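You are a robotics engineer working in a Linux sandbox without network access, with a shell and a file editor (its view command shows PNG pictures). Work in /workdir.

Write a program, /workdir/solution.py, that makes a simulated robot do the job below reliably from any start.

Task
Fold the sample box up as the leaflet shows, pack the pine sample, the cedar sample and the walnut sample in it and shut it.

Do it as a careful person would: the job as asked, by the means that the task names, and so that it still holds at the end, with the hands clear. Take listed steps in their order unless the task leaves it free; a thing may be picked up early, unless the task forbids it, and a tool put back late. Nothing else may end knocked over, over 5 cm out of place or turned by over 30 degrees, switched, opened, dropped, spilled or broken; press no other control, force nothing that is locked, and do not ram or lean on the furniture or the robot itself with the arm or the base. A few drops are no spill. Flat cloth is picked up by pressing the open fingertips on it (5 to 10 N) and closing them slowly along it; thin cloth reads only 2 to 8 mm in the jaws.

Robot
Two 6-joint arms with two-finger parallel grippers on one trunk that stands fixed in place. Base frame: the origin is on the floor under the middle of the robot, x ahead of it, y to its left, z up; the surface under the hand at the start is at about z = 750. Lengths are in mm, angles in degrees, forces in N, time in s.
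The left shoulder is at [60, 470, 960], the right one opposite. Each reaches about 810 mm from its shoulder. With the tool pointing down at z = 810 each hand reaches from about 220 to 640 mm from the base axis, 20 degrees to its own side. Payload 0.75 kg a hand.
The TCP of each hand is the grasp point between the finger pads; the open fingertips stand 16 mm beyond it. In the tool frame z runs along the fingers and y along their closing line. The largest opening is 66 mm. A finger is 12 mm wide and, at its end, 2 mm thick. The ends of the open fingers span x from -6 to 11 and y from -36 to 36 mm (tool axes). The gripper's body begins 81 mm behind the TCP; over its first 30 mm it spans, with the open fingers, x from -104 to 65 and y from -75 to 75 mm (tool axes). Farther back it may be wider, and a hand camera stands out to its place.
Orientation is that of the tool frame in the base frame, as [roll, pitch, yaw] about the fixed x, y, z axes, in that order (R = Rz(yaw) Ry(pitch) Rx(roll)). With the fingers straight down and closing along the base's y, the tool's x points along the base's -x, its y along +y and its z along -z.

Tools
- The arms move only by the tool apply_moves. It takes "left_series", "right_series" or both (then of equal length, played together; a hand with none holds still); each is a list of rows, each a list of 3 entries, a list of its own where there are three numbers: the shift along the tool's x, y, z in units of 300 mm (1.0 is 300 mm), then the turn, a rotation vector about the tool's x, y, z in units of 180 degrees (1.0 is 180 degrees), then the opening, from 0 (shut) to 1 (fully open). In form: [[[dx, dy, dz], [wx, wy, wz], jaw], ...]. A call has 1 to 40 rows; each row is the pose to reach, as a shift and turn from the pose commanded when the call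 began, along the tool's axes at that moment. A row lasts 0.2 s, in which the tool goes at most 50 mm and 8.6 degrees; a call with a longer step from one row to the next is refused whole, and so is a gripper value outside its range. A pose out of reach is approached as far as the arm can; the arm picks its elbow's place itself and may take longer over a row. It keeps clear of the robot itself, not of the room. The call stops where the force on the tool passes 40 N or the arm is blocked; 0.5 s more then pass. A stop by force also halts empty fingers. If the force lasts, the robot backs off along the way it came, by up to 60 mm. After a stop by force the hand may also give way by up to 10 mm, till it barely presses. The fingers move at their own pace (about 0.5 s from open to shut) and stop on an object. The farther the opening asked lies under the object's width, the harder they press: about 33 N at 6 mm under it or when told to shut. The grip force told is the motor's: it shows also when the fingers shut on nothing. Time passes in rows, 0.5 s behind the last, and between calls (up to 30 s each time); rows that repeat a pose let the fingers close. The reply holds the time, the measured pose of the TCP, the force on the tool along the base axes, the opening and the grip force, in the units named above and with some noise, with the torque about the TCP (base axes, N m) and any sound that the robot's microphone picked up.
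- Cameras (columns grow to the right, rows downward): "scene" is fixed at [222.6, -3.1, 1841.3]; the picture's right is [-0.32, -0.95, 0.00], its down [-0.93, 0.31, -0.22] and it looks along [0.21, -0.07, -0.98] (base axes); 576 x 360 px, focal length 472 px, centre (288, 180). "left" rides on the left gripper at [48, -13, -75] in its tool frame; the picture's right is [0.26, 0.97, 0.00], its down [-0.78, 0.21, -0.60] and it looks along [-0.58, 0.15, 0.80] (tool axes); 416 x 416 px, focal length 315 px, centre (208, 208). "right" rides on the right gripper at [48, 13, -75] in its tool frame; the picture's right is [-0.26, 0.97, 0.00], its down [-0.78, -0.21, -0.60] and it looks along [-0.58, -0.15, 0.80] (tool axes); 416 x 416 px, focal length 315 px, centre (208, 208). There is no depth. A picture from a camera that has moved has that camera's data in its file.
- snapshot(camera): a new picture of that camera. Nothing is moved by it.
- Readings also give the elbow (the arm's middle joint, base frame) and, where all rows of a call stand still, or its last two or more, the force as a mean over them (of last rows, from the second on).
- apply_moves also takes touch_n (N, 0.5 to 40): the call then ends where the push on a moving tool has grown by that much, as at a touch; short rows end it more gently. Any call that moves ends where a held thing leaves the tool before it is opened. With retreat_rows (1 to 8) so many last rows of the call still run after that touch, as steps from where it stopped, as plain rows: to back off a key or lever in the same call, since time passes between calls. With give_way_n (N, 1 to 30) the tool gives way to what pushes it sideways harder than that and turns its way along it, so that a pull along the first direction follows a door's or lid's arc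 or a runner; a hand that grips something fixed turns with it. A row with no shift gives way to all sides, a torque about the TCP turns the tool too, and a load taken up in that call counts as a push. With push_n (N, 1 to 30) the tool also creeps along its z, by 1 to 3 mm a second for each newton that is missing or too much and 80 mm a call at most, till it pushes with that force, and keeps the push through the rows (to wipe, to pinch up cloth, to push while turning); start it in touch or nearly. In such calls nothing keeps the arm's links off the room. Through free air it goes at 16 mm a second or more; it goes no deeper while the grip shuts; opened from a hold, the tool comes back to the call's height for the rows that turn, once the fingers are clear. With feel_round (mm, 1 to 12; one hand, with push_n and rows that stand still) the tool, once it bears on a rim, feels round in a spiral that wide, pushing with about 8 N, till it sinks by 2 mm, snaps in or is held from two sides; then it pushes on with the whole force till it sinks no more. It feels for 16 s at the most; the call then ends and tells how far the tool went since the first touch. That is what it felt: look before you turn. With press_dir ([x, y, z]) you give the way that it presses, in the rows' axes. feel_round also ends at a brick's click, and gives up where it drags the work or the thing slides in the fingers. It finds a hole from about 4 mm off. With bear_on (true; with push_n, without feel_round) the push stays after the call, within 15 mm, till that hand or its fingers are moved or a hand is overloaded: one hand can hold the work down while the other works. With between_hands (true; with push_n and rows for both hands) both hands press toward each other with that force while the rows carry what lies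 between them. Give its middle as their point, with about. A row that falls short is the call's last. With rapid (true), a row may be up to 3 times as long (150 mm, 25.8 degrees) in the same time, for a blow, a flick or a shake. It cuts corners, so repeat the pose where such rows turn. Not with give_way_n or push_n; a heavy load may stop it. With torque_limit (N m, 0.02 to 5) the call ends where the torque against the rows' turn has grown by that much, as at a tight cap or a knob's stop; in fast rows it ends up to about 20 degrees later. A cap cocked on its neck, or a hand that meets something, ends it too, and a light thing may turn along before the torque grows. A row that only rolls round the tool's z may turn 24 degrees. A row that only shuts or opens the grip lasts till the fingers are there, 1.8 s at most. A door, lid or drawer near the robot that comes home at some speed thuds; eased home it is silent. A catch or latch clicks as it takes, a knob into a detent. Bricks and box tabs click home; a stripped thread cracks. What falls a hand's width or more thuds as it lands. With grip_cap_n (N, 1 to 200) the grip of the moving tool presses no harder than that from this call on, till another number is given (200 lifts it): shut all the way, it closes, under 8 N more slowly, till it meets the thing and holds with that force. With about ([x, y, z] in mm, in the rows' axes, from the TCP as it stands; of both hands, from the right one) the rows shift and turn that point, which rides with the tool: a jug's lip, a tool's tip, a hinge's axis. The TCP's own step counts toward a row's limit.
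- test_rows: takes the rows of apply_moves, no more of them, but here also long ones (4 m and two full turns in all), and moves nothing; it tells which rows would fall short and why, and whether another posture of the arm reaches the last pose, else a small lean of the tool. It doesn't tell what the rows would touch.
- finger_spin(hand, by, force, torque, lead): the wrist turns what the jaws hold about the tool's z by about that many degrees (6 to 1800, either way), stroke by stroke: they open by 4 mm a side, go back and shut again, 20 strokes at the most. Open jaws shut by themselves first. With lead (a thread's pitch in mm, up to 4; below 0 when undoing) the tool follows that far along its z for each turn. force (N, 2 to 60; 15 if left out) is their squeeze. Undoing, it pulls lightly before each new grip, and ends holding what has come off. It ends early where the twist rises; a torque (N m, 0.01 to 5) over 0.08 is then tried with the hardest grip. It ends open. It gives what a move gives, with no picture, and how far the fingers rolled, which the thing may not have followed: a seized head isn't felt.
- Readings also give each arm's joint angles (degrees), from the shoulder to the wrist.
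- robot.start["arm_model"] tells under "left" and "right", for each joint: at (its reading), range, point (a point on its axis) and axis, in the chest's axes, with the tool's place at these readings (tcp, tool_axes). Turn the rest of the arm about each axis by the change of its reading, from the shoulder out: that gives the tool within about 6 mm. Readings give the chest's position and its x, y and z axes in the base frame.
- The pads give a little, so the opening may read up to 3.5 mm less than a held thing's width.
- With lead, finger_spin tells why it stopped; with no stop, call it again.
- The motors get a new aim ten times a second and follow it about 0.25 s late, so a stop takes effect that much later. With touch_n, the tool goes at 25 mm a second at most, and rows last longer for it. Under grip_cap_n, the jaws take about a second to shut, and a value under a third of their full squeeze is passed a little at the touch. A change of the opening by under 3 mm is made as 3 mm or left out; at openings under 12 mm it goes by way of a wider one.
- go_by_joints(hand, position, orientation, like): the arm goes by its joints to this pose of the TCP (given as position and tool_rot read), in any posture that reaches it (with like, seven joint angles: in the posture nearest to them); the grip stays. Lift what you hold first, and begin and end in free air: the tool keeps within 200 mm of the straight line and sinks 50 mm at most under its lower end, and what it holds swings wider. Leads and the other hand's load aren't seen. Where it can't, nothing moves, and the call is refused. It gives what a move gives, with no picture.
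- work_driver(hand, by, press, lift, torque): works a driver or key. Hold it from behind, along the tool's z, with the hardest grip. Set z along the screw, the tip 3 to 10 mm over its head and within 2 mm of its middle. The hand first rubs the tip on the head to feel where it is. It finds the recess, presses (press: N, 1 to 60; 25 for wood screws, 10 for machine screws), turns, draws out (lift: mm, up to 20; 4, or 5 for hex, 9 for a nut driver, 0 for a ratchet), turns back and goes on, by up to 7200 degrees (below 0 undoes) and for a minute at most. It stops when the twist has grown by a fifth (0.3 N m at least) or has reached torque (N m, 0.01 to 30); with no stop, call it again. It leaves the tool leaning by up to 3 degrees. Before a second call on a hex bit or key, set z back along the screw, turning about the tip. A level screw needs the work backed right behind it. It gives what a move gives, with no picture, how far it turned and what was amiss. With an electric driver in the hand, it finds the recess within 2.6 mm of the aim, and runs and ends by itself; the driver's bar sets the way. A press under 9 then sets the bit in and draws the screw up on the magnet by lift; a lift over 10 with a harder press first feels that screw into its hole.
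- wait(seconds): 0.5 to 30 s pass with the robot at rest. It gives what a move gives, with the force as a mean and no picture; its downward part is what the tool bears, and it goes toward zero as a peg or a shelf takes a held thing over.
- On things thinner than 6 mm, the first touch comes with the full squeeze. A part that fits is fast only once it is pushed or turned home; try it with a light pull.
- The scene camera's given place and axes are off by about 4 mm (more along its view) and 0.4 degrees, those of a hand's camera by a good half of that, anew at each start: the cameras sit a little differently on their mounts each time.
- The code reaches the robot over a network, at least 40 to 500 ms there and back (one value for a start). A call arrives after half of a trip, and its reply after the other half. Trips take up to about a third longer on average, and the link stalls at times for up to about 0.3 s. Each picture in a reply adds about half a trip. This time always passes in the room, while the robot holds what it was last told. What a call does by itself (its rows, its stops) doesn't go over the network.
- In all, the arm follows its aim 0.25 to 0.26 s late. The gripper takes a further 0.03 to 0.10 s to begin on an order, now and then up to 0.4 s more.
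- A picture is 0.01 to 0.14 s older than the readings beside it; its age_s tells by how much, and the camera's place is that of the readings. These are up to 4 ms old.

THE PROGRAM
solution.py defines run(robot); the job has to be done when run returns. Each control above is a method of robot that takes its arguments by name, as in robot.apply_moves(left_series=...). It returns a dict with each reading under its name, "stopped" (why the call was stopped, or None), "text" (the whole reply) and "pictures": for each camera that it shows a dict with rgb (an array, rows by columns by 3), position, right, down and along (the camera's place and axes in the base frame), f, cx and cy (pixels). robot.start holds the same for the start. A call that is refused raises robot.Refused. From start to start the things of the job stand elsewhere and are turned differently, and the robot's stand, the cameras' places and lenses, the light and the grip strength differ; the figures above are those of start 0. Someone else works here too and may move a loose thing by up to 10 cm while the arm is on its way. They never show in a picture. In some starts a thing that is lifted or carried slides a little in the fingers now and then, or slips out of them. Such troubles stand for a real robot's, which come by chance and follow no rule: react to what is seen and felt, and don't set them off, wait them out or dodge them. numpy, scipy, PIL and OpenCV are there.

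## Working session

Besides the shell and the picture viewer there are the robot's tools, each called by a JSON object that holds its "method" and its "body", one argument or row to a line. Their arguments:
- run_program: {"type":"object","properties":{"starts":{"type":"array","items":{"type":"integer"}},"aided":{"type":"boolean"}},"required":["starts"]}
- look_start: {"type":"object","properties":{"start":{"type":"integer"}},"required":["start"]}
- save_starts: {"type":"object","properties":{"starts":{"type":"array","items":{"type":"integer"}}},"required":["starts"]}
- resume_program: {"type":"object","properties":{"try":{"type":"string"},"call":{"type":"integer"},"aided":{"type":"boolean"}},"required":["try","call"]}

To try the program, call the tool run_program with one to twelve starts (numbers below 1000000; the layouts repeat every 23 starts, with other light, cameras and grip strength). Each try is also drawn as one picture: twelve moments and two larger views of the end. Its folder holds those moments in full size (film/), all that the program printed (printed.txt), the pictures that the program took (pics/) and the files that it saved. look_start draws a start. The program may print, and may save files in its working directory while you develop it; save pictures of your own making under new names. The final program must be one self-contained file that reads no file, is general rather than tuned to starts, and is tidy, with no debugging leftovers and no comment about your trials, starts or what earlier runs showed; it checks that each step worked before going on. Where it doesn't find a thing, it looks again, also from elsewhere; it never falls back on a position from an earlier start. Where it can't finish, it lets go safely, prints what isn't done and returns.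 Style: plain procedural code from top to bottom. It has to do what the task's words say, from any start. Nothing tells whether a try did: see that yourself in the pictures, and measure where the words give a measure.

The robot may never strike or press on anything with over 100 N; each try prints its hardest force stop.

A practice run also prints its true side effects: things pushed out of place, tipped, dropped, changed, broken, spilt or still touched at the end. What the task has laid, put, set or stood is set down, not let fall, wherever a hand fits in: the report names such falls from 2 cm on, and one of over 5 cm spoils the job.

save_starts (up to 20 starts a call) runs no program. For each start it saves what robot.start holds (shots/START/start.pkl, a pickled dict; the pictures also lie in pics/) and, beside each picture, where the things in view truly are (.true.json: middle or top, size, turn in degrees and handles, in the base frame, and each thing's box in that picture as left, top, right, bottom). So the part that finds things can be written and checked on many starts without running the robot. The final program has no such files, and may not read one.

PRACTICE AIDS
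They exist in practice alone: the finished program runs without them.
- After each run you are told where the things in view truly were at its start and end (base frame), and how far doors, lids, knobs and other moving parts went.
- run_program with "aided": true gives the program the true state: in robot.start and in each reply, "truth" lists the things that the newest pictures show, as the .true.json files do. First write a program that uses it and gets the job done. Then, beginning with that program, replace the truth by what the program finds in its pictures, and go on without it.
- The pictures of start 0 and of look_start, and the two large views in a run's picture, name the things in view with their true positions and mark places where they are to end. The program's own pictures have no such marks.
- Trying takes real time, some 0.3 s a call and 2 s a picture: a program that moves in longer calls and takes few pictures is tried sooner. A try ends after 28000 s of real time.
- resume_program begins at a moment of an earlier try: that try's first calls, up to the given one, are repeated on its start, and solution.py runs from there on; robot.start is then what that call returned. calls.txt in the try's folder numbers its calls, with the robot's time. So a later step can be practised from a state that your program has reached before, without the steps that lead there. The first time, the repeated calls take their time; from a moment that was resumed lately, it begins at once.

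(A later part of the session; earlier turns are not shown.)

```bash
cd /workdir; cat src/20_see.py src/25_track.py
```

```text
# ---------------------------------------------------------------- pictures of the flat blank

def mirrored(lines):
    return lines + [((-b[0], b[1]), (-a[0], a[1])) for a, b in lines]


def along_lines(lines):
    """Points along lines on the blank's upper face, with the normal to the right of each line."""
    points, normals = [], []
    for a, b in np.array(lines, float):
        length = np.linalg.norm(b - a)
        way = (b - a) / length
        for distance in np.linspace(2, length - 2, max(2, int(length / 3))):
            points.append([*(a + way * distance), 3.0])
            normals.append([way[1], -way[0], 0.0])
    return np.array(points), np.array(normals)


HALF_OUTLINE = [(0, -198), (81, -198), (83, -149), (88, -147), (126, -147), (135.5, -127), (137.3, -89), (137.3, 89),
                (135.5, 127), (126, 147), (84, 147), (100, 159), (125.2, 195), (125.2, 292), (83, 309), (77, 317),
                (66, 358.5), (0, 358.5)]
OUTLINE = np.array(HALF_OUTLINE + [(-x, y) for x, y in HALF_OUTLINE[::-1]])
RIMS = along_lines(mirrored([
    ((0, -198), (29, -198)), ((33, -201), (64, -201)), ((80.8, -198), (82.8, -150)), ((91, -147), (125, -147)),
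    ((125.7, -146.4), (136, -126.3)), ((135.5, -126), (135.5, -91)), ((137.3, -88), (137.3, 88)),
    ((135.5, 91), (135.5, 126)), ((136, 126.3), (125.7, 146.4)), ((125, 146.8), (100, 146.8)),
    ((125.1, 195), (125.1, 292)), ((125.5, 292), (83, 309)), ((76.9, 316.7), (65.9, 358.7)), ((66, 358.5), (0, 358.5))]))
CREASES = along_lines([((-80, y), (80, y)) for y in (91.6, 142.7, 315.7)] + [((-25, -91.8), (25, -91.8))] + mirrored([
    ((86.4, -85), (86.4, 85)), ((81.8, 150), (81.8, 305)), ((92, 88), (132, 88)), ((92, -87.5), (132, -87.5)),
    ((33, -84.7), (64, -84.7)), ((88.5, -140), (88.5, -95)), ((88.3, 95), (88.3, 140))]))


def take_view(name):
    """A hand camera's picture, as lightness and redness, with what is needed to tell where it was taken from."""
    hand = hands[name]
    picture = state.robot.snapshot(camera=name)['pictures'][name]
    smooth = ndimage.gaussian_filter(picture['rgb'].astype(float), (0.8, 0.8, 0)) + 4
    light = np.log(smooth.sum(2))
    u, _, v = np.linalg.svd(np.array([picture['right'], picture['down'], picture['along']]).T)
    tcp, rot = read_pose(hand)
    return SimpleNamespace(
        hand=hand, q=read_joints(hand), width=state.reply[name + '_width'], place=(np.array(picture['position']) - tcp) @ rot, axes=rot.T @ u @ v,
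        f=picture['f'], centre=np.array([picture['cx'], picture['cy']]) - 0.5, rgb=smooth, light=light,
        red=np.log(smooth[..., 0] / smooth[..., 2]), clear=(light > np.percentile(light, 75) - 0.75).astype(float))


def camera_of(view, box=None, offset=None, mount=None):
    """The camera's place and axes in the box's frame."""
    offset = view.hand.offset if offset is None else offset
    mount = view.hand.mount if mount is None else mount
    tcp, rot, _, _ = forward(view.hand, view.q + offset)
    origin, axes = box_frame(box)
    return (tcp + rot @ (view.place + mount[:3]) - origin) @ axes, axes.T @ rot @ spin(mount[3:]) @ view.axes


def project(view, camera, points):
    local = (points - camera[0]) @ camera[1]
    return local[..., :2] / np.maximum(local[..., 2:], 1) * view.f + view.centre


def sample(image, pixels):
    return ndimage.map_coordinates(image, [pixels[..., 1], pixels[..., 0]], order=1)


def match_outline(view, camera, span, turns):
    """The shift and turn of the blank, from where it is thought to lie, at which its rim fits the picture best."""
    cell, n = 2.0, int(span / 2)
    xs, ys = np.arange(-230 - span, 230 + span, cell), np.arange(-250 - span, 410 + span, cell)
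    grid = np.stack([*np.meshgrid(xs, ys), np.full((len(ys), len(xs)), 2.0)], -1)
    pixels = project(view, camera, grid)
    clear = (sample(ndimage.minimum_filter(view.clear, 5), pixels) > 0.99).astype(np.float32)
    red = sample(view.red, pixels).astype(np.float32)
    mean = cv2.blur(red * clear, (13, 13)) / (cv2.blur(clear, (13, 13)) + 1e-3)
    contrast = np.clip((red - mean) / 0.06, -1, 1) * clear
    best = (-np.inf, None)
    for yaw in turns:
        inside = np.zeros(clear.shape, np.uint8)
        corners = (OUTLINE @ turn('z', yaw)[:2, :2].T - [xs[0], ys[0]]) / cell
        cv2.fillPoly(inside, [np.int32(corners * 16)], 1, shift=4)
        inside = inside.astype(np.float32)
        score = cv2.matchTemplate(contrast, (inside - cv2.blur(inside, (13, 13)))[n:-n, n:-n], cv2.TM_CCORR)
        row, column = np.unravel_index(score.argmax(), score.shape)
        if score.max() > best[0]:
            best = score.max(), np.array([(column - n) * cell, (row - n) * cell, yaw])
    return best


def find_lines(view, camera, reach):
    """Points of the flat blank's rim and creases, the pixels where they are seen, and the lines' normals there."""
    found = []
    across = np.arange(-reach - 4, reach + 4.01, 0.25)
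    for (points, normals), is_rim in ((RIMS, True), (CREASES, False)):
        points = points.copy()
        if is_rim:
            points[((camera[0] - points) * normals).sum(1) > 0, 2] = 0
        pixels = project(view, camera, points[:, None] + normals[:, None] * across[None, :, None])
        clear = sample(view.clear, pixels)
        profile = ndimage.uniform_filter1d(sample(view.red if is_rim else view.light, pixels), 3, axis=0)
        if is_rim:
            mean = ndimage.uniform_filter1d(profile, 13, axis=1)
            strength = (mean[:, 10:-22] - mean[:, 22:-10]) / 0.08
        else:
            mean = ndimage.uniform_filter1d(profile, 7, axis=1)
            strength = (np.minimum(profile[:, :-32], profile[:, 32:]) - mean[:, 16:-16]) / 0.02
        peak = strength.argmax(1)
        good = (clear.mean(1) > 0.85) & (clear[:, 0] > 0.9) & (clear[:, -1] > 0.9)
        good &= (strength.max(1) > 1) & (peak > 0) & (peak < strength.shape[1] - 1)
        way = project(view, camera, points + np.cross(normals, [0, 0, 1])) - project(view, camera, points)
        way = way[:, ::-1] * [-1, 1] / (np.linalg.norm(way, axis=1)[:, None] + 1e-9)
        found.append((points[good], pixels[np.arange(len(peak)), peak + 16][good], way[good]))
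    return [np.concatenate(part) for part in zip(*found)]


def line_misses(view, camera, lines):
    return ((project(view, camera, lines[0]) - lines[1]) * lines[2]).sum(1)


def lock_on_blank(view, span=50, turns=range(-8, 9, 2)):
    """The camera pose, free of the arm's readings, from which the flat blank looks as it does in the view."""
    camera = camera_of(view)
    x, y, yaw = match_outline(view, camera, span, turns)[1]
    camera = (camera[0] - [x, y, 0]) @ turn('z', yaw), turn('z', -yaw) @ camera[1]
    for reach in (10, 7, 5, 4, 3):
        lines = find_lines(view, camera, reach)

        def misses(change):
            moved = camera[0] + change[:3], spin(change[3:]) @ camera[1]
            return np.r_[line_misses(view, moved, lines), change[:3] * 0.05, change[3:] * 10]
        change = least_squares(misses, np.zeros(6), loss='cauchy', f_scale=reach / 4, x_scale=[3] * 3 + [0.01] * 3).x
        camera = camera[0] + change[:3], spin(change[3:]) @ camera[1]
    view.lines = find_lines(view, camera, 2.5)
    view.fit = np.sum(np.abs(line_misses(view, camera, view.lines)) < 1)
    return camera


def solve_arms(views):
    """Fits the joints' zero errors, the cameras' seats and the blank's place to the lines seen."""
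    spread = np.r_[np.radians([0.5, 0.5, 0.5, 3, 1.5, 4]), 1.5, 1.5, 3.5, np.radians([0.25] * 3)]
    start = state.box.copy()

    def parts(x, name):
        values = x[3:15] * spread if name == 'left' else x[15:27] * spread
        return values[:6], values[6:]

    def misses(x):
        return np.concatenate([line_misses(v, camera_of(v, start + x[:3], *parts(x, v.hand.name)), v.lines)
                               for v in views] + [x[3:] * 3, x[:3] * 0.01])
    x = least_squares(misses, np.zeros(27), loss='soft_l1', f_scale=3).x
    x = least_squares(misses, x, loss='cauchy', f_scale=2).x
    state.box = start + x[:3]
    for name, hand in hands.items():
        hand.offset, hand.mount = parts(x, name)
    return [np.median(np.abs(line_misses(v, camera_of(v), v.lines))) for v in views]


def view_aim(name, target, distance, rot):
    """The aim at which a hand's camera looks from a distance at a point of the table."""
    sign = hands[name].sign
    camera = np.array([*target, TABLE]) - rot @ [-0.58, 0.15 * sign, 0.8] * distance
    return room_aim(camera + rot @ (fingertip(1, 0) - [48, -13 * sign, -75]), rot, 1.0)


# ---------------------------------------------------------------- pictures of the partly folded box

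def both_halves(half):
    return half + [(-x, y) for x, y in half[::-1]]


def shapes_of_panels():
    shapes = {'floor': both_halves([(86.5, -91.5), (86.5, 91.5)]),
              'front wall': both_halves([(87.5, -142.6), (87.5, -91.5)]),
              'wall top': both_halves([(83, -149.5), (83, -142.6)]),
              'inner wall': both_halves([(80.8, -198), (82.8, -149.5)]),
              'back wall': both_halves([(87.5, 91.5), (87.5, 142.6)]),
              'lid': both_halves([(81.6, 142.6), (81.6, 316)]), 'flap': both_halves([(77, 316), (66, 358.5)])}
    ear = [(88.7, 88), (135.5, 88), (135.5, 127), (125.6, 146.8), (88.7, 146.8)]
    for name, corners in (('side', [(86.5, -88), (137.3, -88), (137.3, 88), (86.5, 88)]), ('back ear', ear),
                          ('front ear', [(x, -y) for x, y in ear[::-1]]),
                          ('wing', [(81.6, 149), (100, 159), (110, 173), (125.2, 195), (125.2, 292), (81.6, 309.5)])):
        shapes['far ' + name], shapes['near ' + name] = corners, [(-x, y) for x, y in corners[::-1]]
    return {name: np.array(shapes[name], float) for name in ['floor', *PANELS]}


def edges_of_panels():
    """Points along the panels' edges; hinge tells which crease a point lies on, 0 for a cut edge."""
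    rows = []
    for index, (name, corners) in enumerate(SHAPES.items()):
        for a, b in zip(corners, np.roll(corners, -1, axis=0)):
            length = np.linalg.norm(b - a)
            hinge = [k for k, (panel, (parent, outward, distance)) in enumerate(PANELS.items(), 1)
                     if name in (panel, parent) and np.allclose([a, b] @ ray(outward)[0], distance)]
            count = max(1, round(length / (9 if hinge else 5)))
            for share in (np.arange(count) + 0.5) / count:
                rows.append([index, sum(hinge), length / count, *(a + (b - a) * share), *(b - a) / length])
    rows = np.array(rows)
    flat = np.zeros((len(rows), 1))
    return SimpleNamespace(panel=rows[:, 0].astype(int), hinge=rows[:, 1].astype(int), length=rows[:, 2],
                           point=np.c_[rows[:, 3:5], flat], way=np.c_[rows[:, 5:7], flat])


def map_of_panels():
    """Which panel lies at each square millimetre of the flat blank."""
    labels = np.full((600, 300), -1, np.int16)
    for index, corners in enumerate(SHAPES.values()):
        cv2.fillPoly(labels, [np.int32(corners + [150, 220])], index)
    return labels


SHAPES = shapes_of_panels()
EDGES = edges_of_panels()
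PANEL_MAP = map_of_panels()
DIRECTIONS = 12


def add_edge_maps(view):
    """How strong and how clear an edge of each direction is at each pixel, and where the own fingers hide the view."""
    x, y = np.meshgrid(*[np.arange(-8, 9.0)] * 2)
    strengths, clear = [], []
    for angle in np.arange(DIRECTIONS) * 180 / DIRECTIONS:
        along, across = [x * v[0] + y * v[1] for v in ray(angle)]
        kernel = across * np.exp(-across ** 2 / 0.9 - along ** 2 / 14)
        kernel /= (kernel * across).sum()
        strength = np.hypot(cv2.filter2D(view.light, -1, kernel), 2 * cv2.filter2D(view.red, -1, kernel))
        peak = cv2.dilate(strength, np.uint8((np.abs(along) < 0.8) & (np.abs(across) < 2.2)))
        strengths.append(strength)
        clear.append(strength ** 2 / (strength ** 2 + 0.022 ** 2) * (strength / (peak + 1e-6)) ** 2)
    view.strength, view.edge = np.float32(strengths), np.float32(clear)
    view.near_edge = np.array([cv2.GaussianBlur(cv2.dilate(m, np.ones((3, 3))), (0, 0), 0.7) for m in view.edge])
    view.camera, view.change = camera_of(view), np.zeros(6)
    view.free = np.pad(np.ones(np.subtract(view.light.shape, 8), np.uint8), 4)
    lens = view.place + view.hand.mount[:3], spin(view.hand.mount[3:]) @ view.axes
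    for side in (-1, 1):
        finger = [(2.8 + x * (6 + 0.31 * back), side * (view.width / 2 + y), 17 - back)
                  for back in (0, 30, 62) for x in (-1, 1) for y in (-1, 4 + 0.42 * back)]
        cv2.fillConvexPoly(view.free, cv2.convexHull(np.int32(project(view, lens, np.array(finger)))), 0)
    view.card = np.float32(np.clip((view.red - np.percentile(view.red[view.clear > 0], 15) - 0.18) / 0.1, -1, 1) * view.free)


def pose_box(angles):
    """The panels' frames, and the edge points with their directions and the panels' normals, at the given folds."""
    frames = all_frames(angles)
    origins, axes = np.array([f[0] for f in frames.values()]), np.array([f[1] for f in frames.values()])
    own = axes[EDGES.panel]
    bent = np.array([True] + [abs(angles.get(panel, angles['inner wall'])) > 30 for panel in PANELS])
    return SimpleNamespace(origins=origins, axes=axes, normal=own[:, :, 2], shown=bent[EDGES.hinge],
                           point=origins[EDGES.panel] + np.einsum('nij,nj->ni', own, EDGES.point),
                           way=np.einsum('nij,nj->ni', own, EDGES.way))


def edges_in_view(view, camera, box):
    """For the outer and the inner face of the card: the edge points' pixels, and which of them can be seen."""
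    points = np.array([box.point, box.point + 3 * box.normal])
    toward = camera[0] - box.point
    inner = (toward * box.normal).sum(1) > 1.5
    cut = (EDGES.hinge == 0) & ((toward * np.cross(box.way, box.normal)).sum(1) > 0)
    seen = np.array([~inner | cut, (inner | cut) & (EDGES.hinge == 0)]) & box.shown
    eye = np.einsum('pj,pjk->pk', camera[0] - box.origins, box.axes)[:, None]
    ends = (points[seen] - box.origins[:, None]) @ box.axes
    share = (ends[..., 2] - 1.5) / (ends[..., 2] - eye[..., 2] + 1e-9)
    hit = np.clip(ends + (eye - ends) * share[..., None] + [150, 220, 0], 0, [299, 599, 0]).astype(int)
    index = np.arange(len(SHAPES))[:, None]
    hides = (share > 0.006) & (share < 1) & (PANEL_MAP[hit[..., 1], hit[..., 0]] == index)
    seen[seen] = ~(hides & (np.array([EDGES.panel] * 2)[seen] != index)).any(0)
    pixels = project(view, camera, points)
    cell = np.clip(pixels.round().astype(int), 0, len(view.free) - 1)
    way = project(view, camera, box.point + box.way) - pixels[0]
    size = np.linalg.norm(way, axis=1) + 1e-9
    return SimpleNamespace(
        points=points, pixels=pixels, seen=seen & (view.free[cell[..., 1], cell[..., 0]] > 0),
        direction=np.int64(np.arctan2(way[:, 1], way[:, 0]) / np.pi * DIRECTIONS + DIRECTIONS + 0.5) % DIRECTIONS,
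        across=way[:, ::-1] * [-1, 1] / size[:, None], weight=size * EDGES.length)


def read_maps(maps, direction, pixels):
    direction = np.broadcast_to(direction, pixels.shape[:-1])
    return ndimage.map_coordinates(maps, [direction, pixels[..., 1], pixels[..., 0]], order=1)


def agreement(views, angles, panels=None):
    """How many pixels of edge the folds put into the pictures, and how many of them meet an edge there.

    Edges that fall on one another count once.
    """
    box, length, met = pose_box(angles), 0, 0
    chosen = np.isin(EDGES.panel, [list(SHAPES).index(panel) for panel in panels]) if panels else True
    for view in views:
        edges = edges_in_view(view, view.camera, box)
        face, index = np.nonzero(edges.seen & chosen)
        pixels, across, weight = edges.pixels[face, index], edges.across[index], edges.weight[index]
        i, j = cKDTree(pixels).query_pairs(12, output_type='ndarray').T
        gap = pixels[j] - pixels[i]
        shared = (np.abs((across[i] * across[j]).sum(1)) > 0.94) * np.maximum(0, 1 - np.hypot(*gap.T) / 12)
        shared *= np.clip(5 - np.abs((gap * across[i]).sum(1)), 0, 1)
        crowd = weight + np.bincount(i, shared * weight[j], len(index)) + np.bincount(j, shared * weight[i], len(index))
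        weight = weight / np.maximum(1, crowd / 12)
        length, met = length + weight.sum(), met + weight @ read_maps(view.near_edge, edges.direction[index], pixels)
    return length, met


def card_covered(views, angles):
    """The area of card, less that of bare table, which the box covers in the pictures at the given folds."""
    frames, area = all_frames(angles), 0
    for view in views:
        cover = np.zeros(view.card.shape, np.uint8)
        for corners, (origin, axes) in zip(SHAPES.values(), frames.values()):
            pixels = project(view, view.camera, origin + corners @ axes[:, :2].T + 1.5 * axes[:, 2])
            cv2.fillPoly(cover, [np.int32(np.clip(pixels, -2000, 2000) * 8)], 1, shift=3)
        area += cv2.mean(view.card, cover)[0] * cv2.countNonZero(cover)
    return area


def scan_folds(views, choices):
    """Sets the folds to the one of the choices that fits the pictures best."""
    scores = [np.dot(agreement(views, {**folds, **choice}), [-0.4, 1]) + 0.08 * card_covered(views, {**folds, **choice})
              for choice in choices]
    folds.update(choices[np.argmax(scores)])


def scan_place(views, panels, span, turns, cell):
    """Moves the box's place to where the given panels fit the pictures best."""
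    box = pose_box(folds)
    chosen = np.isin(EDGES.panel, [list(SHAPES).index(panel) for panel in panels]) & (EDGES.hinge == 0)
    steps = np.arange(-span, span + 1, cell)
    shifts = np.stack(np.meshgrid(steps, steps, [0]), -1).reshape(-1, 1, 3)
    scores = np.zeros((len(turns), len(shifts)))
    for view in views:
        camera = camera_of(view)
        edges = edges_in_view(view, camera, box)
        face, index = [part[::2] for part in np.nonzero(edges.seen & chosen)]
        maps = np.array([cv2.GaussianBlur(cv2.dilate(m, np.ones((3, 3))), (0, 0), cell / 2) for m in view.edge])
        maps = (maps - np.array([cv2.blur(m, (25, 25)) for m in maps])) * view.free
        for score, yaw in zip(scores, turns):
            pixels = project(view, camera, edges.points[face, index] @ turn('z', yaw).T + shifts)
            column, row = np.clip(pixels + 0.5, 0, len(view.free) - 1).astype(int).T
            direction = (edges.direction[index] - round(yaw / 180 * DIRECTIONS)) % DIRECTIONS
            score += edges.weight[index] @ maps[direction[:, None], row, column]
    best, shift = np.unravel_index(scores.argmax(), scores.shape)
    state.box = state.box + [*(box_frame()[1] @ shifts[shift, 0])[:2], turns[best]]


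def match_edges(view, box, reach, chosen):
    """Edge points of the model, and for each the pixel and the normal of the picture's edge that lies by it."""
    edges = edges_in_view(view, view.camera, box)
    index = np.nonzero(edges.seen.any(0) & chosen)[0]
    steps = np.arange(-reach, reach + 0.01, 0.25)
    pixels = edges.pixels[:, index, None] + edges.across[index, None] * steps[:, None]
    strength = read_maps(view.strength, edges.direction[index, None], pixels)
    strength = (np.sqrt(strength) * edges.seen[:, index, None]).sum(0) / edges.seen[:, index].sum(0)[:, None]
    peak = strength.argmax(1)
    good = (strength.max(1) > 0.13) & (peak > 0) & (peak < len(steps) - 1)
    index = index[good]
    return index, edges.pixels[0, index] + edges.across[index] * steps[peak[good], None], edges.across[index]


def fit_box(views, shown, panels, reaches):
    """Fits the panels' folds, and a small correction of each camera's pose, to the edges of those shown."""
    chosen = np.isin(EDGES.panel, [list(SHAPES).index(panel) for panel in shown])
    start = np.array([folds[panel] for panel in panels])

    def apply(x):
        folds.update(zip(panels, start + x[6 * len(views):]))
        for view, change in zip(views, x[:6 * len(views)].reshape(-1, 6)):
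            place, axes = camera_of(view)
            twist = spin(change[3:] / 300)
            view.camera = twist @ place + change[:3], twist @ axes
        return pose_box(folds)

    def misses(x):
        box = apply(x)
        return np.concatenate([((project(view, view.camera, box.point[index]) - pixels) * across).sum(1)
                               for view, (index, pixels, across) in zip(views, matches)] + [x * stiffness])

    stiffness = np.r_[[0.1, 0.1, 0.5, 0.5, 0.5, 0.1] * len(views), [0.15] * len(panels)]
    x = np.r_[np.concatenate([view.change for view in views]), start * 0]
    for reach in reaches:
        box = apply(x)
        matches = [match_edges(view, box, reach, chosen) for view in views]
        x = least_squares(misses, x, loss='cauchy', f_scale=reach / 3, diff_step=1e-4, max_nfev=8).x
    apply(x)
    for view, change in zip(views, x[:6 * len(views)].reshape(-1, 6)):
        view.change = change


def share_seen(views, panels=None):
    """The share of the panels' edges that is found in the pictures."""
    length, met = agreement(views, folds, panels)
    return met / (length + 30)


def adopt_place(views):
    """Moves the box's place by what the cameras' corrections have in common."""
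    change = np.mean([view.change for view in views], axis=0)
    state.box = state.box - [*(box_frame()[1] @ change[:3])[:2], np.degrees(change[5] / 300)]
    for view in views:
        view.change = view.change - change * [1, 1, 0, 0, 0, 1]
        place, axes = camera_of(view)
        twist = spin(view.change[3:] / 300)
        view.camera = twist @ place + view.change[:3], twist @ axes


def spread(step, ranges):
    """All combinations of folds within the ranges, which are given for each panel as (least, most)."""
    grids = np.meshgrid(*[np.arange(least, most + 1, step) for least, most in ranges.values()])
    return [dict(zip(ranges, angles)) for angles in zip(*[grid.ravel() for grid in grids])]


def track_box(views, guesses, span, turns):
    """Finds the box's place and folds in the pictures. Each guess lists folds that the last step may have left."""
    changed = {panel for guess in guesses for panel in guess[0]}

    def moved(panel):
        return panel != 'floor' and (panel in changed or moved(PANELS[panel][0]))

    steady = [panel for panel in SHAPES if not moved(panel)]
    scan_place(views, steady, span, turns, 2 if span < 40 else 4)
    for view in views:
        view.camera, view.change = camera_of(view), np.zeros(6)
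    fit_box(views, steady, [], (5, 3))
    for guess in guesses:
        scan_folds(views, guess)
    loose = [panel for panel in folds if (panel in changed or abs(folds[panel]) > 5) and panel not in state.fixed]
    for panel in loose:
        scan_folds(views, spread(2, {panel: (folds[panel] - 16, folds[panel] + 16)}))
    fit_box(views, list(SHAPES), loose, (4, 3, 2))
    adopt_place(views)
    return share_seen(views)


def view_poses(shift):
    """Aims from which both hands' cameras see the box between the fingers."""
    box = np.clip(state.box, [370, 0, -12], [420, 96, 5])
    roll = turn('y', 7 - shift / 5)
    if state.fixed:
        left = aim((-50 - shift, 300, 370), roll @ lean(-80, -8, -80), 1, box=box)
    else:
        left = aim((5 - shift, 215, 280), roll @ lean(-90, -3, -90), 1, box=box)
    return dict(left=left, right=aim((5 - shift, -200, 270), roll @ lean(90, 8, 90), 1, box=box))


def look(*guesses):
    """Brings the box's place and folds up to date. Where it is not as expected, searches widely and looks again."""
    place, angles = state.box.copy(), dict(folds)
    for name in hands:
        unwind(name)
    for shift in (0, 0, 40, 80):
        move(**view_poses(shift), step=40, swing=8)
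        views = [take_view(name) for name in hands]
        for view in views:
            add_edge_maps(view)
        share = track_box(views, guesses, 20, range(-6, 7))
        record('look', share)
        if share > 0.72:
            return views
        state.box = place
        folds.update(angles)
        wide = track_box(views, guesses, 130, range(-39, 40, 3))
        log('wide', wide, state.box)
        if wide > 0.6:
            place = state.box
        state.box = place
        folds.update(angles)
    raise Trouble('the box was not found')
```

```bash
cd /workdir; cat src/30_cal.py src/40_fold.py
```

```text
# ---------------------------------------------------------------- finding and placing the blank

def aside(name):
    sign = hands[name].sign
    return room_aim([330, 400 * sign, 960], lean(0, 0, -20 * sign), 1.0)


def place_from(view, camera):
    """Sets the box's place so that the view, which was matched from the given camera pose, agrees with the arm."""
    seen = camera_of(view)
    yaw = np.degrees(rotvec(seen[1] @ camera[1].T)[2])
    shift = box_frame()[1] @ (seen[0] - turn('z', yaw) @ camera[0])
    start = state.box + [shift[0], shift[1], yaw]
    state.box = least_squares(lambda box: line_misses(view, camera_of(view, box), view.lines), start,
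                              loss='cauchy', f_scale=2).x


def find_blank():
    """Finds the flat blank anywhere before the robot, from another viewpoint if need be."""
    for name, target, heading in (('left', (440, 60), -80), ('left', (440, 140), -10), ('right', (440, -20), 10),
                                  ('right', (440, 40), 80)):
        move(**{name: view_aim(name, target, 420, lean(heading, 0, heading))}, step=40, swing=8)
        view = take_view(name)
        place_from(view, lock_on_blank(view, 170, range(-60, 61, 3)))
        log('blank', view.fit, state.box)
        if view.fit > 150:
            return
        state.box = np.array([440.0, 20, 0])
        move(**{name: aside(name)}, step=40, swing=8)
    raise Trouble('the flat box was not found')


def calibrate():
    """Looks at the flat blank with each hand from several postures, and so learns the arms' errors."""
    views = []
    for name, spot in (('left', 140), ('right', -60)):
        sign = hands[name].sign
        origin, axes = box_frame()
        target = np.clip((origin + axes[:, 1] * spot)[:2], [390, -200], [460, 200])
        for distance, toward, tilt, heading in ((330, -50, 5, -90), (280, 20, 35, -140), (280, 130, 12, -50),
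                                                (300, -50, 5, 0), (280, -110, 35, 40)):
            move(**{name: view_aim(name, target, distance, lean(toward * sign, tilt, heading * sign))}, step=40, swing=8)
            views.append(take_view(name))
            lock_on_blank(views[-1], 60, range(-12, 13, 2))
        move(**{name: aside(name)}, step=40, swing=8)
    log([int(v.fit) for v in views])
    solve_arms(views)
    for view in views:
        view.lines = find_lines(view, camera_of(view), 2.5)
    log(np.round(solve_arms(views), 2) * 100)
    for h in hands.values(): log(np.degrees(h.offset), h.mount[:3], np.degrees(h.mount[3:]), state.box)


def slide_box(new):
    """Presses on the lid and the floor with both hands and draws the box toward a new place."""
    floor = -60 if folds['far side'] < 20 else -30

    def spots(z, force, box=None):
        return dict(left=aim((0, 200, z), lean(-70, 0, -70), 1, push=(0, 0, -force), box=box),
                    right=aim((0, floor, z + 2), lean(70, 25, 70), 1, push=(0, 0, -force), box=box))

    beyond = state.box + (new - state.box) / 0.7
    move(**spots(100, 0))
    move(**spots(40, 0))
    move(**spots(3, 4), step=10)
    move(**spots(3, 4, beyond), step=6, swing=2)
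    move(**spots(100, 0, beyond), step=15)
    state.box = np.array(new, float)


def place_box(place, slack):
    """Brings the box to a place where both hands reach the parts that are folded next."""
    for _ in range(8):
        miss = place - state.box
        if np.all(np.abs(miss) < slack):
            return
        if state.fixed:
            shift_box(place)
        else:
            slide_box(state.box + miss * min(1, 60 / np.linalg.norm(miss * [1, 1, 3])))
        look()
        slack = np.minimum(slack, [6, 6, 2.5])
    raise Trouble('the box could not be slid into place')


TRAY_PLACE = np.array([416.0, 86, 0])
WING_PLACE = np.array([407.0, 60, 10])
PACK_PLACE = np.array([396.0, 40, 0])


# ---------------------------------------------------------------- folding

def raised(goal, height):
    """The same aim higher up, without its push."""
    return room_aim(goal.tip + [0, 0, height], goal.rot, goal.jaw, goal.finger, shut=goal.shut)


def pause(seconds):
    state.reply = state.robot.wait(seconds=seconds)


def hold_down(name, spot, force=14, swing=0):
    """Presses the box's floor to the table with a hand's shut fingers; swing turns the hand out of the other's way."""
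    rot = lean(-90, 24, swing - 90) if name == 'left' else lean(82, 35, swing + 82)
    goal = aim((*spot, 5), rot, push=(0, 0, -6))
    move(**{name: raised(goal, 95)})
    move(**{name: [raised(goal, 10), goal]}, step=20)
    bear(name, (0, 0, -force))


def bear(name, push):
    """Makes a hand that is in touch with the box push with this force from where it is."""
    hand = hands[name]
    hand.drag[:] = 0
    adopt_aim(hand)
    move(**{name: room_aim(hand.aim.tip, hand.aim.rot, hand.aim.jaw, 0, box_frame()[1] @ push, hand.aim.shut)})


def let_off(name, height=90):
    """Takes the push off a hand and lifts it straight up from where it is."""
    hand = hands[name]
    adopt_aim(hand)
    move(**{name: [raised(hand.aim, 1), raised(hand.aim, 12), raised(hand.aim, height)]})


def rim_aim(name, crease, outward, rot):
    """For a panel that lies flat: makes aims for the outer finger by its distance out from the crease and height."""
    axes = turn('z', outward)
    finger = 1 if rot[:, 1] @ axes[:, 0] > 0 else -1
    corner = 4.7 * abs(rot[2, 0])

    def at(out, z, push=(0, 0), jaw=1.0):
        return aim([*crease, 0] + axes @ [out, 0, z + corner], rot, jaw, finger, axes @ [push[0], 0, push[1]])

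    def where():
        out, _, z = (tip_now(hands[name], finger) - [*crease, 0]) @ axes
        return np.array([out, z - corner])
    return at, where


def prise(name, at, where, length, push, lift, top):
    """Lifts a panel that lies flat by the friction on its edge, so that it stays a little off the table."""
    def on_edge(angle):
        along, across = ray(angle)
        return at(*(along * length - across * 2), -push * along + across * lift * min(1, angle / 33))

    move(**{name: at(length + 8, 85)})
    move(**{name: [at(length + 8, 10), at(length + 8, 0, (0, -4))]}, step=20)
    move(**{name: [at(length, 0, (-4, -4)), at(length, 0, (-push, -3))]}, step=4, rest=1)
    move(**{name: [on_edge(angle) for angle in np.linspace(5, top, 9)]}, rest=15)
    log('rim', where(), np.hypot(*where()))
    move(**{name: [at(*(ray(top * 0.7)[0] * length), (-4, 0)), at(length + 3, 20), at(length + 9, 12)]}, step=8)


def fold_side(side):
    """Raises the far (1) or near (-1) side and folds it over so far that it springs back to upright."""
    line, tilt = (5, 31) if side == 1 else (-25, 12)
    crease, outward = (86.5 * side, line), 90 - 90 * side
    at, where = rim_aim('left', crease, outward, turn('y', 13 * side) @ lean(-90, tilt, -90))
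    over = rim_aim('left', crease, outward, turn('y', 10 * side) @ lean(-90, 33, -90))[0]

    def behind(angle):
        along, across = ray(angle)
        place = [0, 1.5] - across * 1.5 + (along * 51 - ray(76)[0] * 10 if angle < 76 else along * 41)
        return (at if angle < 85 else over)(*place, ray(max(150, 90 + angle))[0] * np.interp(angle, [125, 150], [3, 10]),
                  np.interp(angle, [50, 110], [1, 0.55]))

    move(left=aim((140 * side, 130, 110), lean(-90, tilt - 5, -90), 1))
    hold_down('right', (-40 if side == 1 else 46, line), swing=20 if side == 1 else 0)
    bear('right', (5 * side, 0, -21))
    if folds[SIDES[side] + ' side'] < 14:
        prise('left', at, where, 51, 13, 7, 38)
    else:
        move(left=[at(59, 90), at(59, 12)], step=20)
    move(left=[at(59, 0, (0, -2)), at(49, 0, (-3, -1))], step=6)
    angle = 158
    move(left=[behind(a) for a in np.linspace(16, angle, 18)])
    for _ in range(4):
        out, z = where()
        reached = np.degrees(np.arctan2(z - 1.5, out) + 1.5 / np.hypot(out, z))
        log('angle', angle, reached)
        if reached > 154.5 + 1.5 * side:
            break
        angle += min(158 + 1.5 * side - reached, 8)
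        move(left=behind(angle))
    pause(7)
    move(left=[over(-20, 38, jaw=0.55), over(-5, 44, jaw=0.55), over(12, 46, jaw=0.55), at(14, 90, jaw=0.55)], step=12)
    let_off('right')


def side_grip(name, side, jaw=None, z=22, roll=1):
    """A hand's aim for holding a side upright from above. At the near side it is rolled round, to leave room."""
    toward = -90 * hands[name].sign
    tilt = {('left', 1): 30, ('left', -1): 19, ('right', 1): 35, ('right', -1): 22}[name, side]
    rot = turn('y', 1 if side == 1 else -4) @ lean(toward, tilt, toward * side * roll)
    out = 25 * np.cos(np.radians(folds[SIDES[side] + ' side'])) if jaw else 2
    y = 46 if name == 'left' else -76 if folds[SIDES[side] + ' front ear'] < 30 else -46
    return aim((side * (86.5 + out), y, z), rot, jaw or 0.045, shut=not jaw)


def take_side(name, side):
    """Takes hold of a side and presses the box down by it."""
    if side == -1:
        move(**{name: side_grip(name, side, 0.65, 150, 0)}, swing=8)
    move(**{name: side_grip(name, side, 0.65, 95)}, swing=8)
    move(**{name: side_grip(name, side, 0.65)}, step=20)
    settle(name)
    move(**{name: side_grip(name, side)}, rest=2)
    check_grip(name)
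    bear(name, (0, 0, -14))


def check_grip(name):
    if not 0.7 < state.reply[name + '_width'] < 14:
        raise Trouble('the %s hand missed the card' % name)


def leave_side(name, side):
    bear(name, (0, 0, 0))
    move(**{name: side_grip(name, side, 0.5)}, rest=2)
    move(**{name: side_grip(name, side, 0.5, 95)}, step=20)


def fold_ear(side, end):
    """Holds a side upright, and pushes its back (1) or front (-1) ear in so far that it springs back to square."""
    name, holder = ('left', 'right')[::end]
    wall, ear = SIDES[side] + ' side', '%s %s ear' % (SIDES[side], ENDS[end])
    tilt = {(1, 1): 22, (-1, 1): 7, (1, -1): 32, (-1, -1): 16}[side, end]
    rot = lean(-90 * end, tilt, -90 * end)
    outer = 1 if rot[0, 1] * side > 0 else -1

    def behind(angle, gap):
        rolled = turn('y', side * np.interp(angle, [50, 120], [14, -5])) @ rot
        place = on_panel(ear, (np.interp(angle, [45, 110], [99, 116]) * side, 127 * end, -gap), angle)
        return aim(place, rolled, np.interp(angle, [100, 135], [0.8, 0]), outer)

    take_side(holder, side)
    folds[wall] = 86
    move(**{name: raised(behind(folds[ear], 14), 70)})
    move(**{name: behind(folds[ear], 14)}, step=20)
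    move(**{name: [behind(a, np.interp(a, [0, 90], [0, 5])) for a in np.linspace(folds[ear], 158, 15)]})
    pause(7)
    away = aim(on_panel(ear, (116 * side, 127 * end, -10), 75), rot)
    move(**{name: [behind(140, 5), aim(on_panel(ear, (116 * side, 127 * end, -6), 110), rot), away, raised(away, 60)]}, step=15)
    leave_side(holder, side)


def astride(inside, outside, push=(0, 0)):
    """The right hand's aim with one fingertip inside the front wall and one outside, each given as (y, z)."""
    span = np.subtract(inside, outside)
    tilt = np.degrees(np.arctan2(span[1], span[0]))
    rot = turn('x', tilt) @ lean(0, np.interp(tilt, [0, 20], [13, 0]), 0)
    return aim((0, *inside), rot, min(1, np.hypot(*span) / OPENING), 1, (0, *push))


def raise_front():
    """Takes the inner wall by its faces, and lifts the front wall by it."""
    at, where = rim_aim('right', (0, -146), -90, lean(90, 16, 0))
    hold_down('left', (0, 68))
    bear('left', (0, -4, -20))
    prise('right', at, where, 52, 10, 5, 60)

    def under(wall, bend, jaw, lift=0, shut=False):
        angles = {'front wall': wall, 'inner wall': bend / 2}
        push = lift * np.array([0, *ray(90 - wall)[0]])
        return aim(on_panel('inner wall', (0, -165, 0), angles), lean(90, max(15, 90 - wall - bend), 0), jaw, -1, push, shut)

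    rot = lean(90, 35, 0)
    move(right=[aim((0, -210, 7), rot, 0.7, -1), aim((0, -170, 8), rot, 0.7, -1), under(0, 55, 0.7)], step=10)
    move(right=under(0, 55, 0.3)); 
    move(right=under(0, 55, 0.045, shut=True), rest=2)
    check_grip('right')
    move(right=[under(a, min(55, 75 - a), 0.045, 4, True) for a in range(5, 46, 5)])
    move(right=under(45, 30, 0.6, 2), rest=1)
    move(right=[under(a, 30, 1, 2) for a in (55, 65, 75)] + [under(86, 30, 1, 1), under(88, 55, 1, 1)], step=8)
    pause(5)
    move(right=[under(70, 40, 1), aim((0, -135, 75), lean(90, 15, 0), 1, -1), aim((0, -135, 125), lean(90, 15, 0), 1, -1)], step=15)
    let_off('left')


def roll_front():
    """Rolls the inner wall over the ears and draws it in against them."""
    rot = lean(90, 25, 0)
    if folds['inner wall'] < 35:
        move(right=[aim((0, y, z), rot, 1, 1) for y, z in ((-172, 125), (-172, 70))])
        move(right=[aim((0, y, z), rot, 1, 1, (0, 1, -1))
                    for y, z in ((-138, 62), (-118, 69), (-100, 74), (-86, 75), (-74, 72))], step=8)
        move(right=[aim((0, y, z), rot, 1, 1, (0, 0, -3)) for y, z in ((-67, 64), (-63, 54))], step=6)
        move(right=astride((-61, 44), (-104, 24), (0, -4)), step=6)
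    else:
        move(right=[astride((-130, 150), (-175, 102)), astride((-112, 95), (-157, 47))])
        move(right=[astride((-88, 76), (-131, 26)), astride((-54, 74), (-97, 24), (2, 0)),
                    astride((-50, 58), (-96, 22), (2, -2)), astride((-57, 42), (-96, 21), (0, -3))], step=8)
    move(right=[astride((-63, 31), (-97, 20), (-1, -5)), astride((-66, 18), (-97, 18), (0, -3)),
                astride((-63, 9), (-99, 14), (0, -1))], step=5, rest=1)
    move(right=[astride((-72, 10), (-97, 13)), astride((-80, 11), (-95, 13))], step=4, rest=1)


def lock_front():
    """Rolls the front wall over, and slides a light pinch down on it till the tabs click into the floor."""
    def pinch(z, force=0, tilt=13):
        return aim((0, -88, z), lean(0, tilt, 0), 0.14, 0, (0, 0, -force), True)

    hold_down('left', (0, 74), 20)
    roll_front()
    state.clicks = 0
    move(right=pinch(16), rest=2)
    move(right=pinch(16), rest=5, grip_cap_n=8)
    move(right=[pinch(14, 8), pinch(11, 10)], step=2, rest=2)
    log('clicks', state.clicks)
    let_off('left', 75)
    if state.clicks < 2:
        top = aim((-72, -86, 54), lean(-5, 42, -90), push=(0, 0, -4))
        move(right=pinch(14, 2, 0))
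        move(left=[aim((-70, 30, 80), lean(0, 28, -90)), aim((-74, -40, 68), top.rot), raised(top, 12)])
        settle('left')
        move(left=top, step=4)
        bear('left', (0, 0, -26))
        move(right=[pinch(12, 8, 0), pinch(9, 10, 0)], step=2, rest=4)
        let_off('left', 25)
        move(left=[aim((-74, -40, 80), top.rot), aim((-70, 30, 100), lean(0, 28, -90))])
    move(right=astride((-74, 14), (-102, 14)), rest=2, grip_cap_n=200)
    move(right=[astride((-60, 40), (-112, 34)), astride((-60, 100), (-120, 80))], step=15)
```

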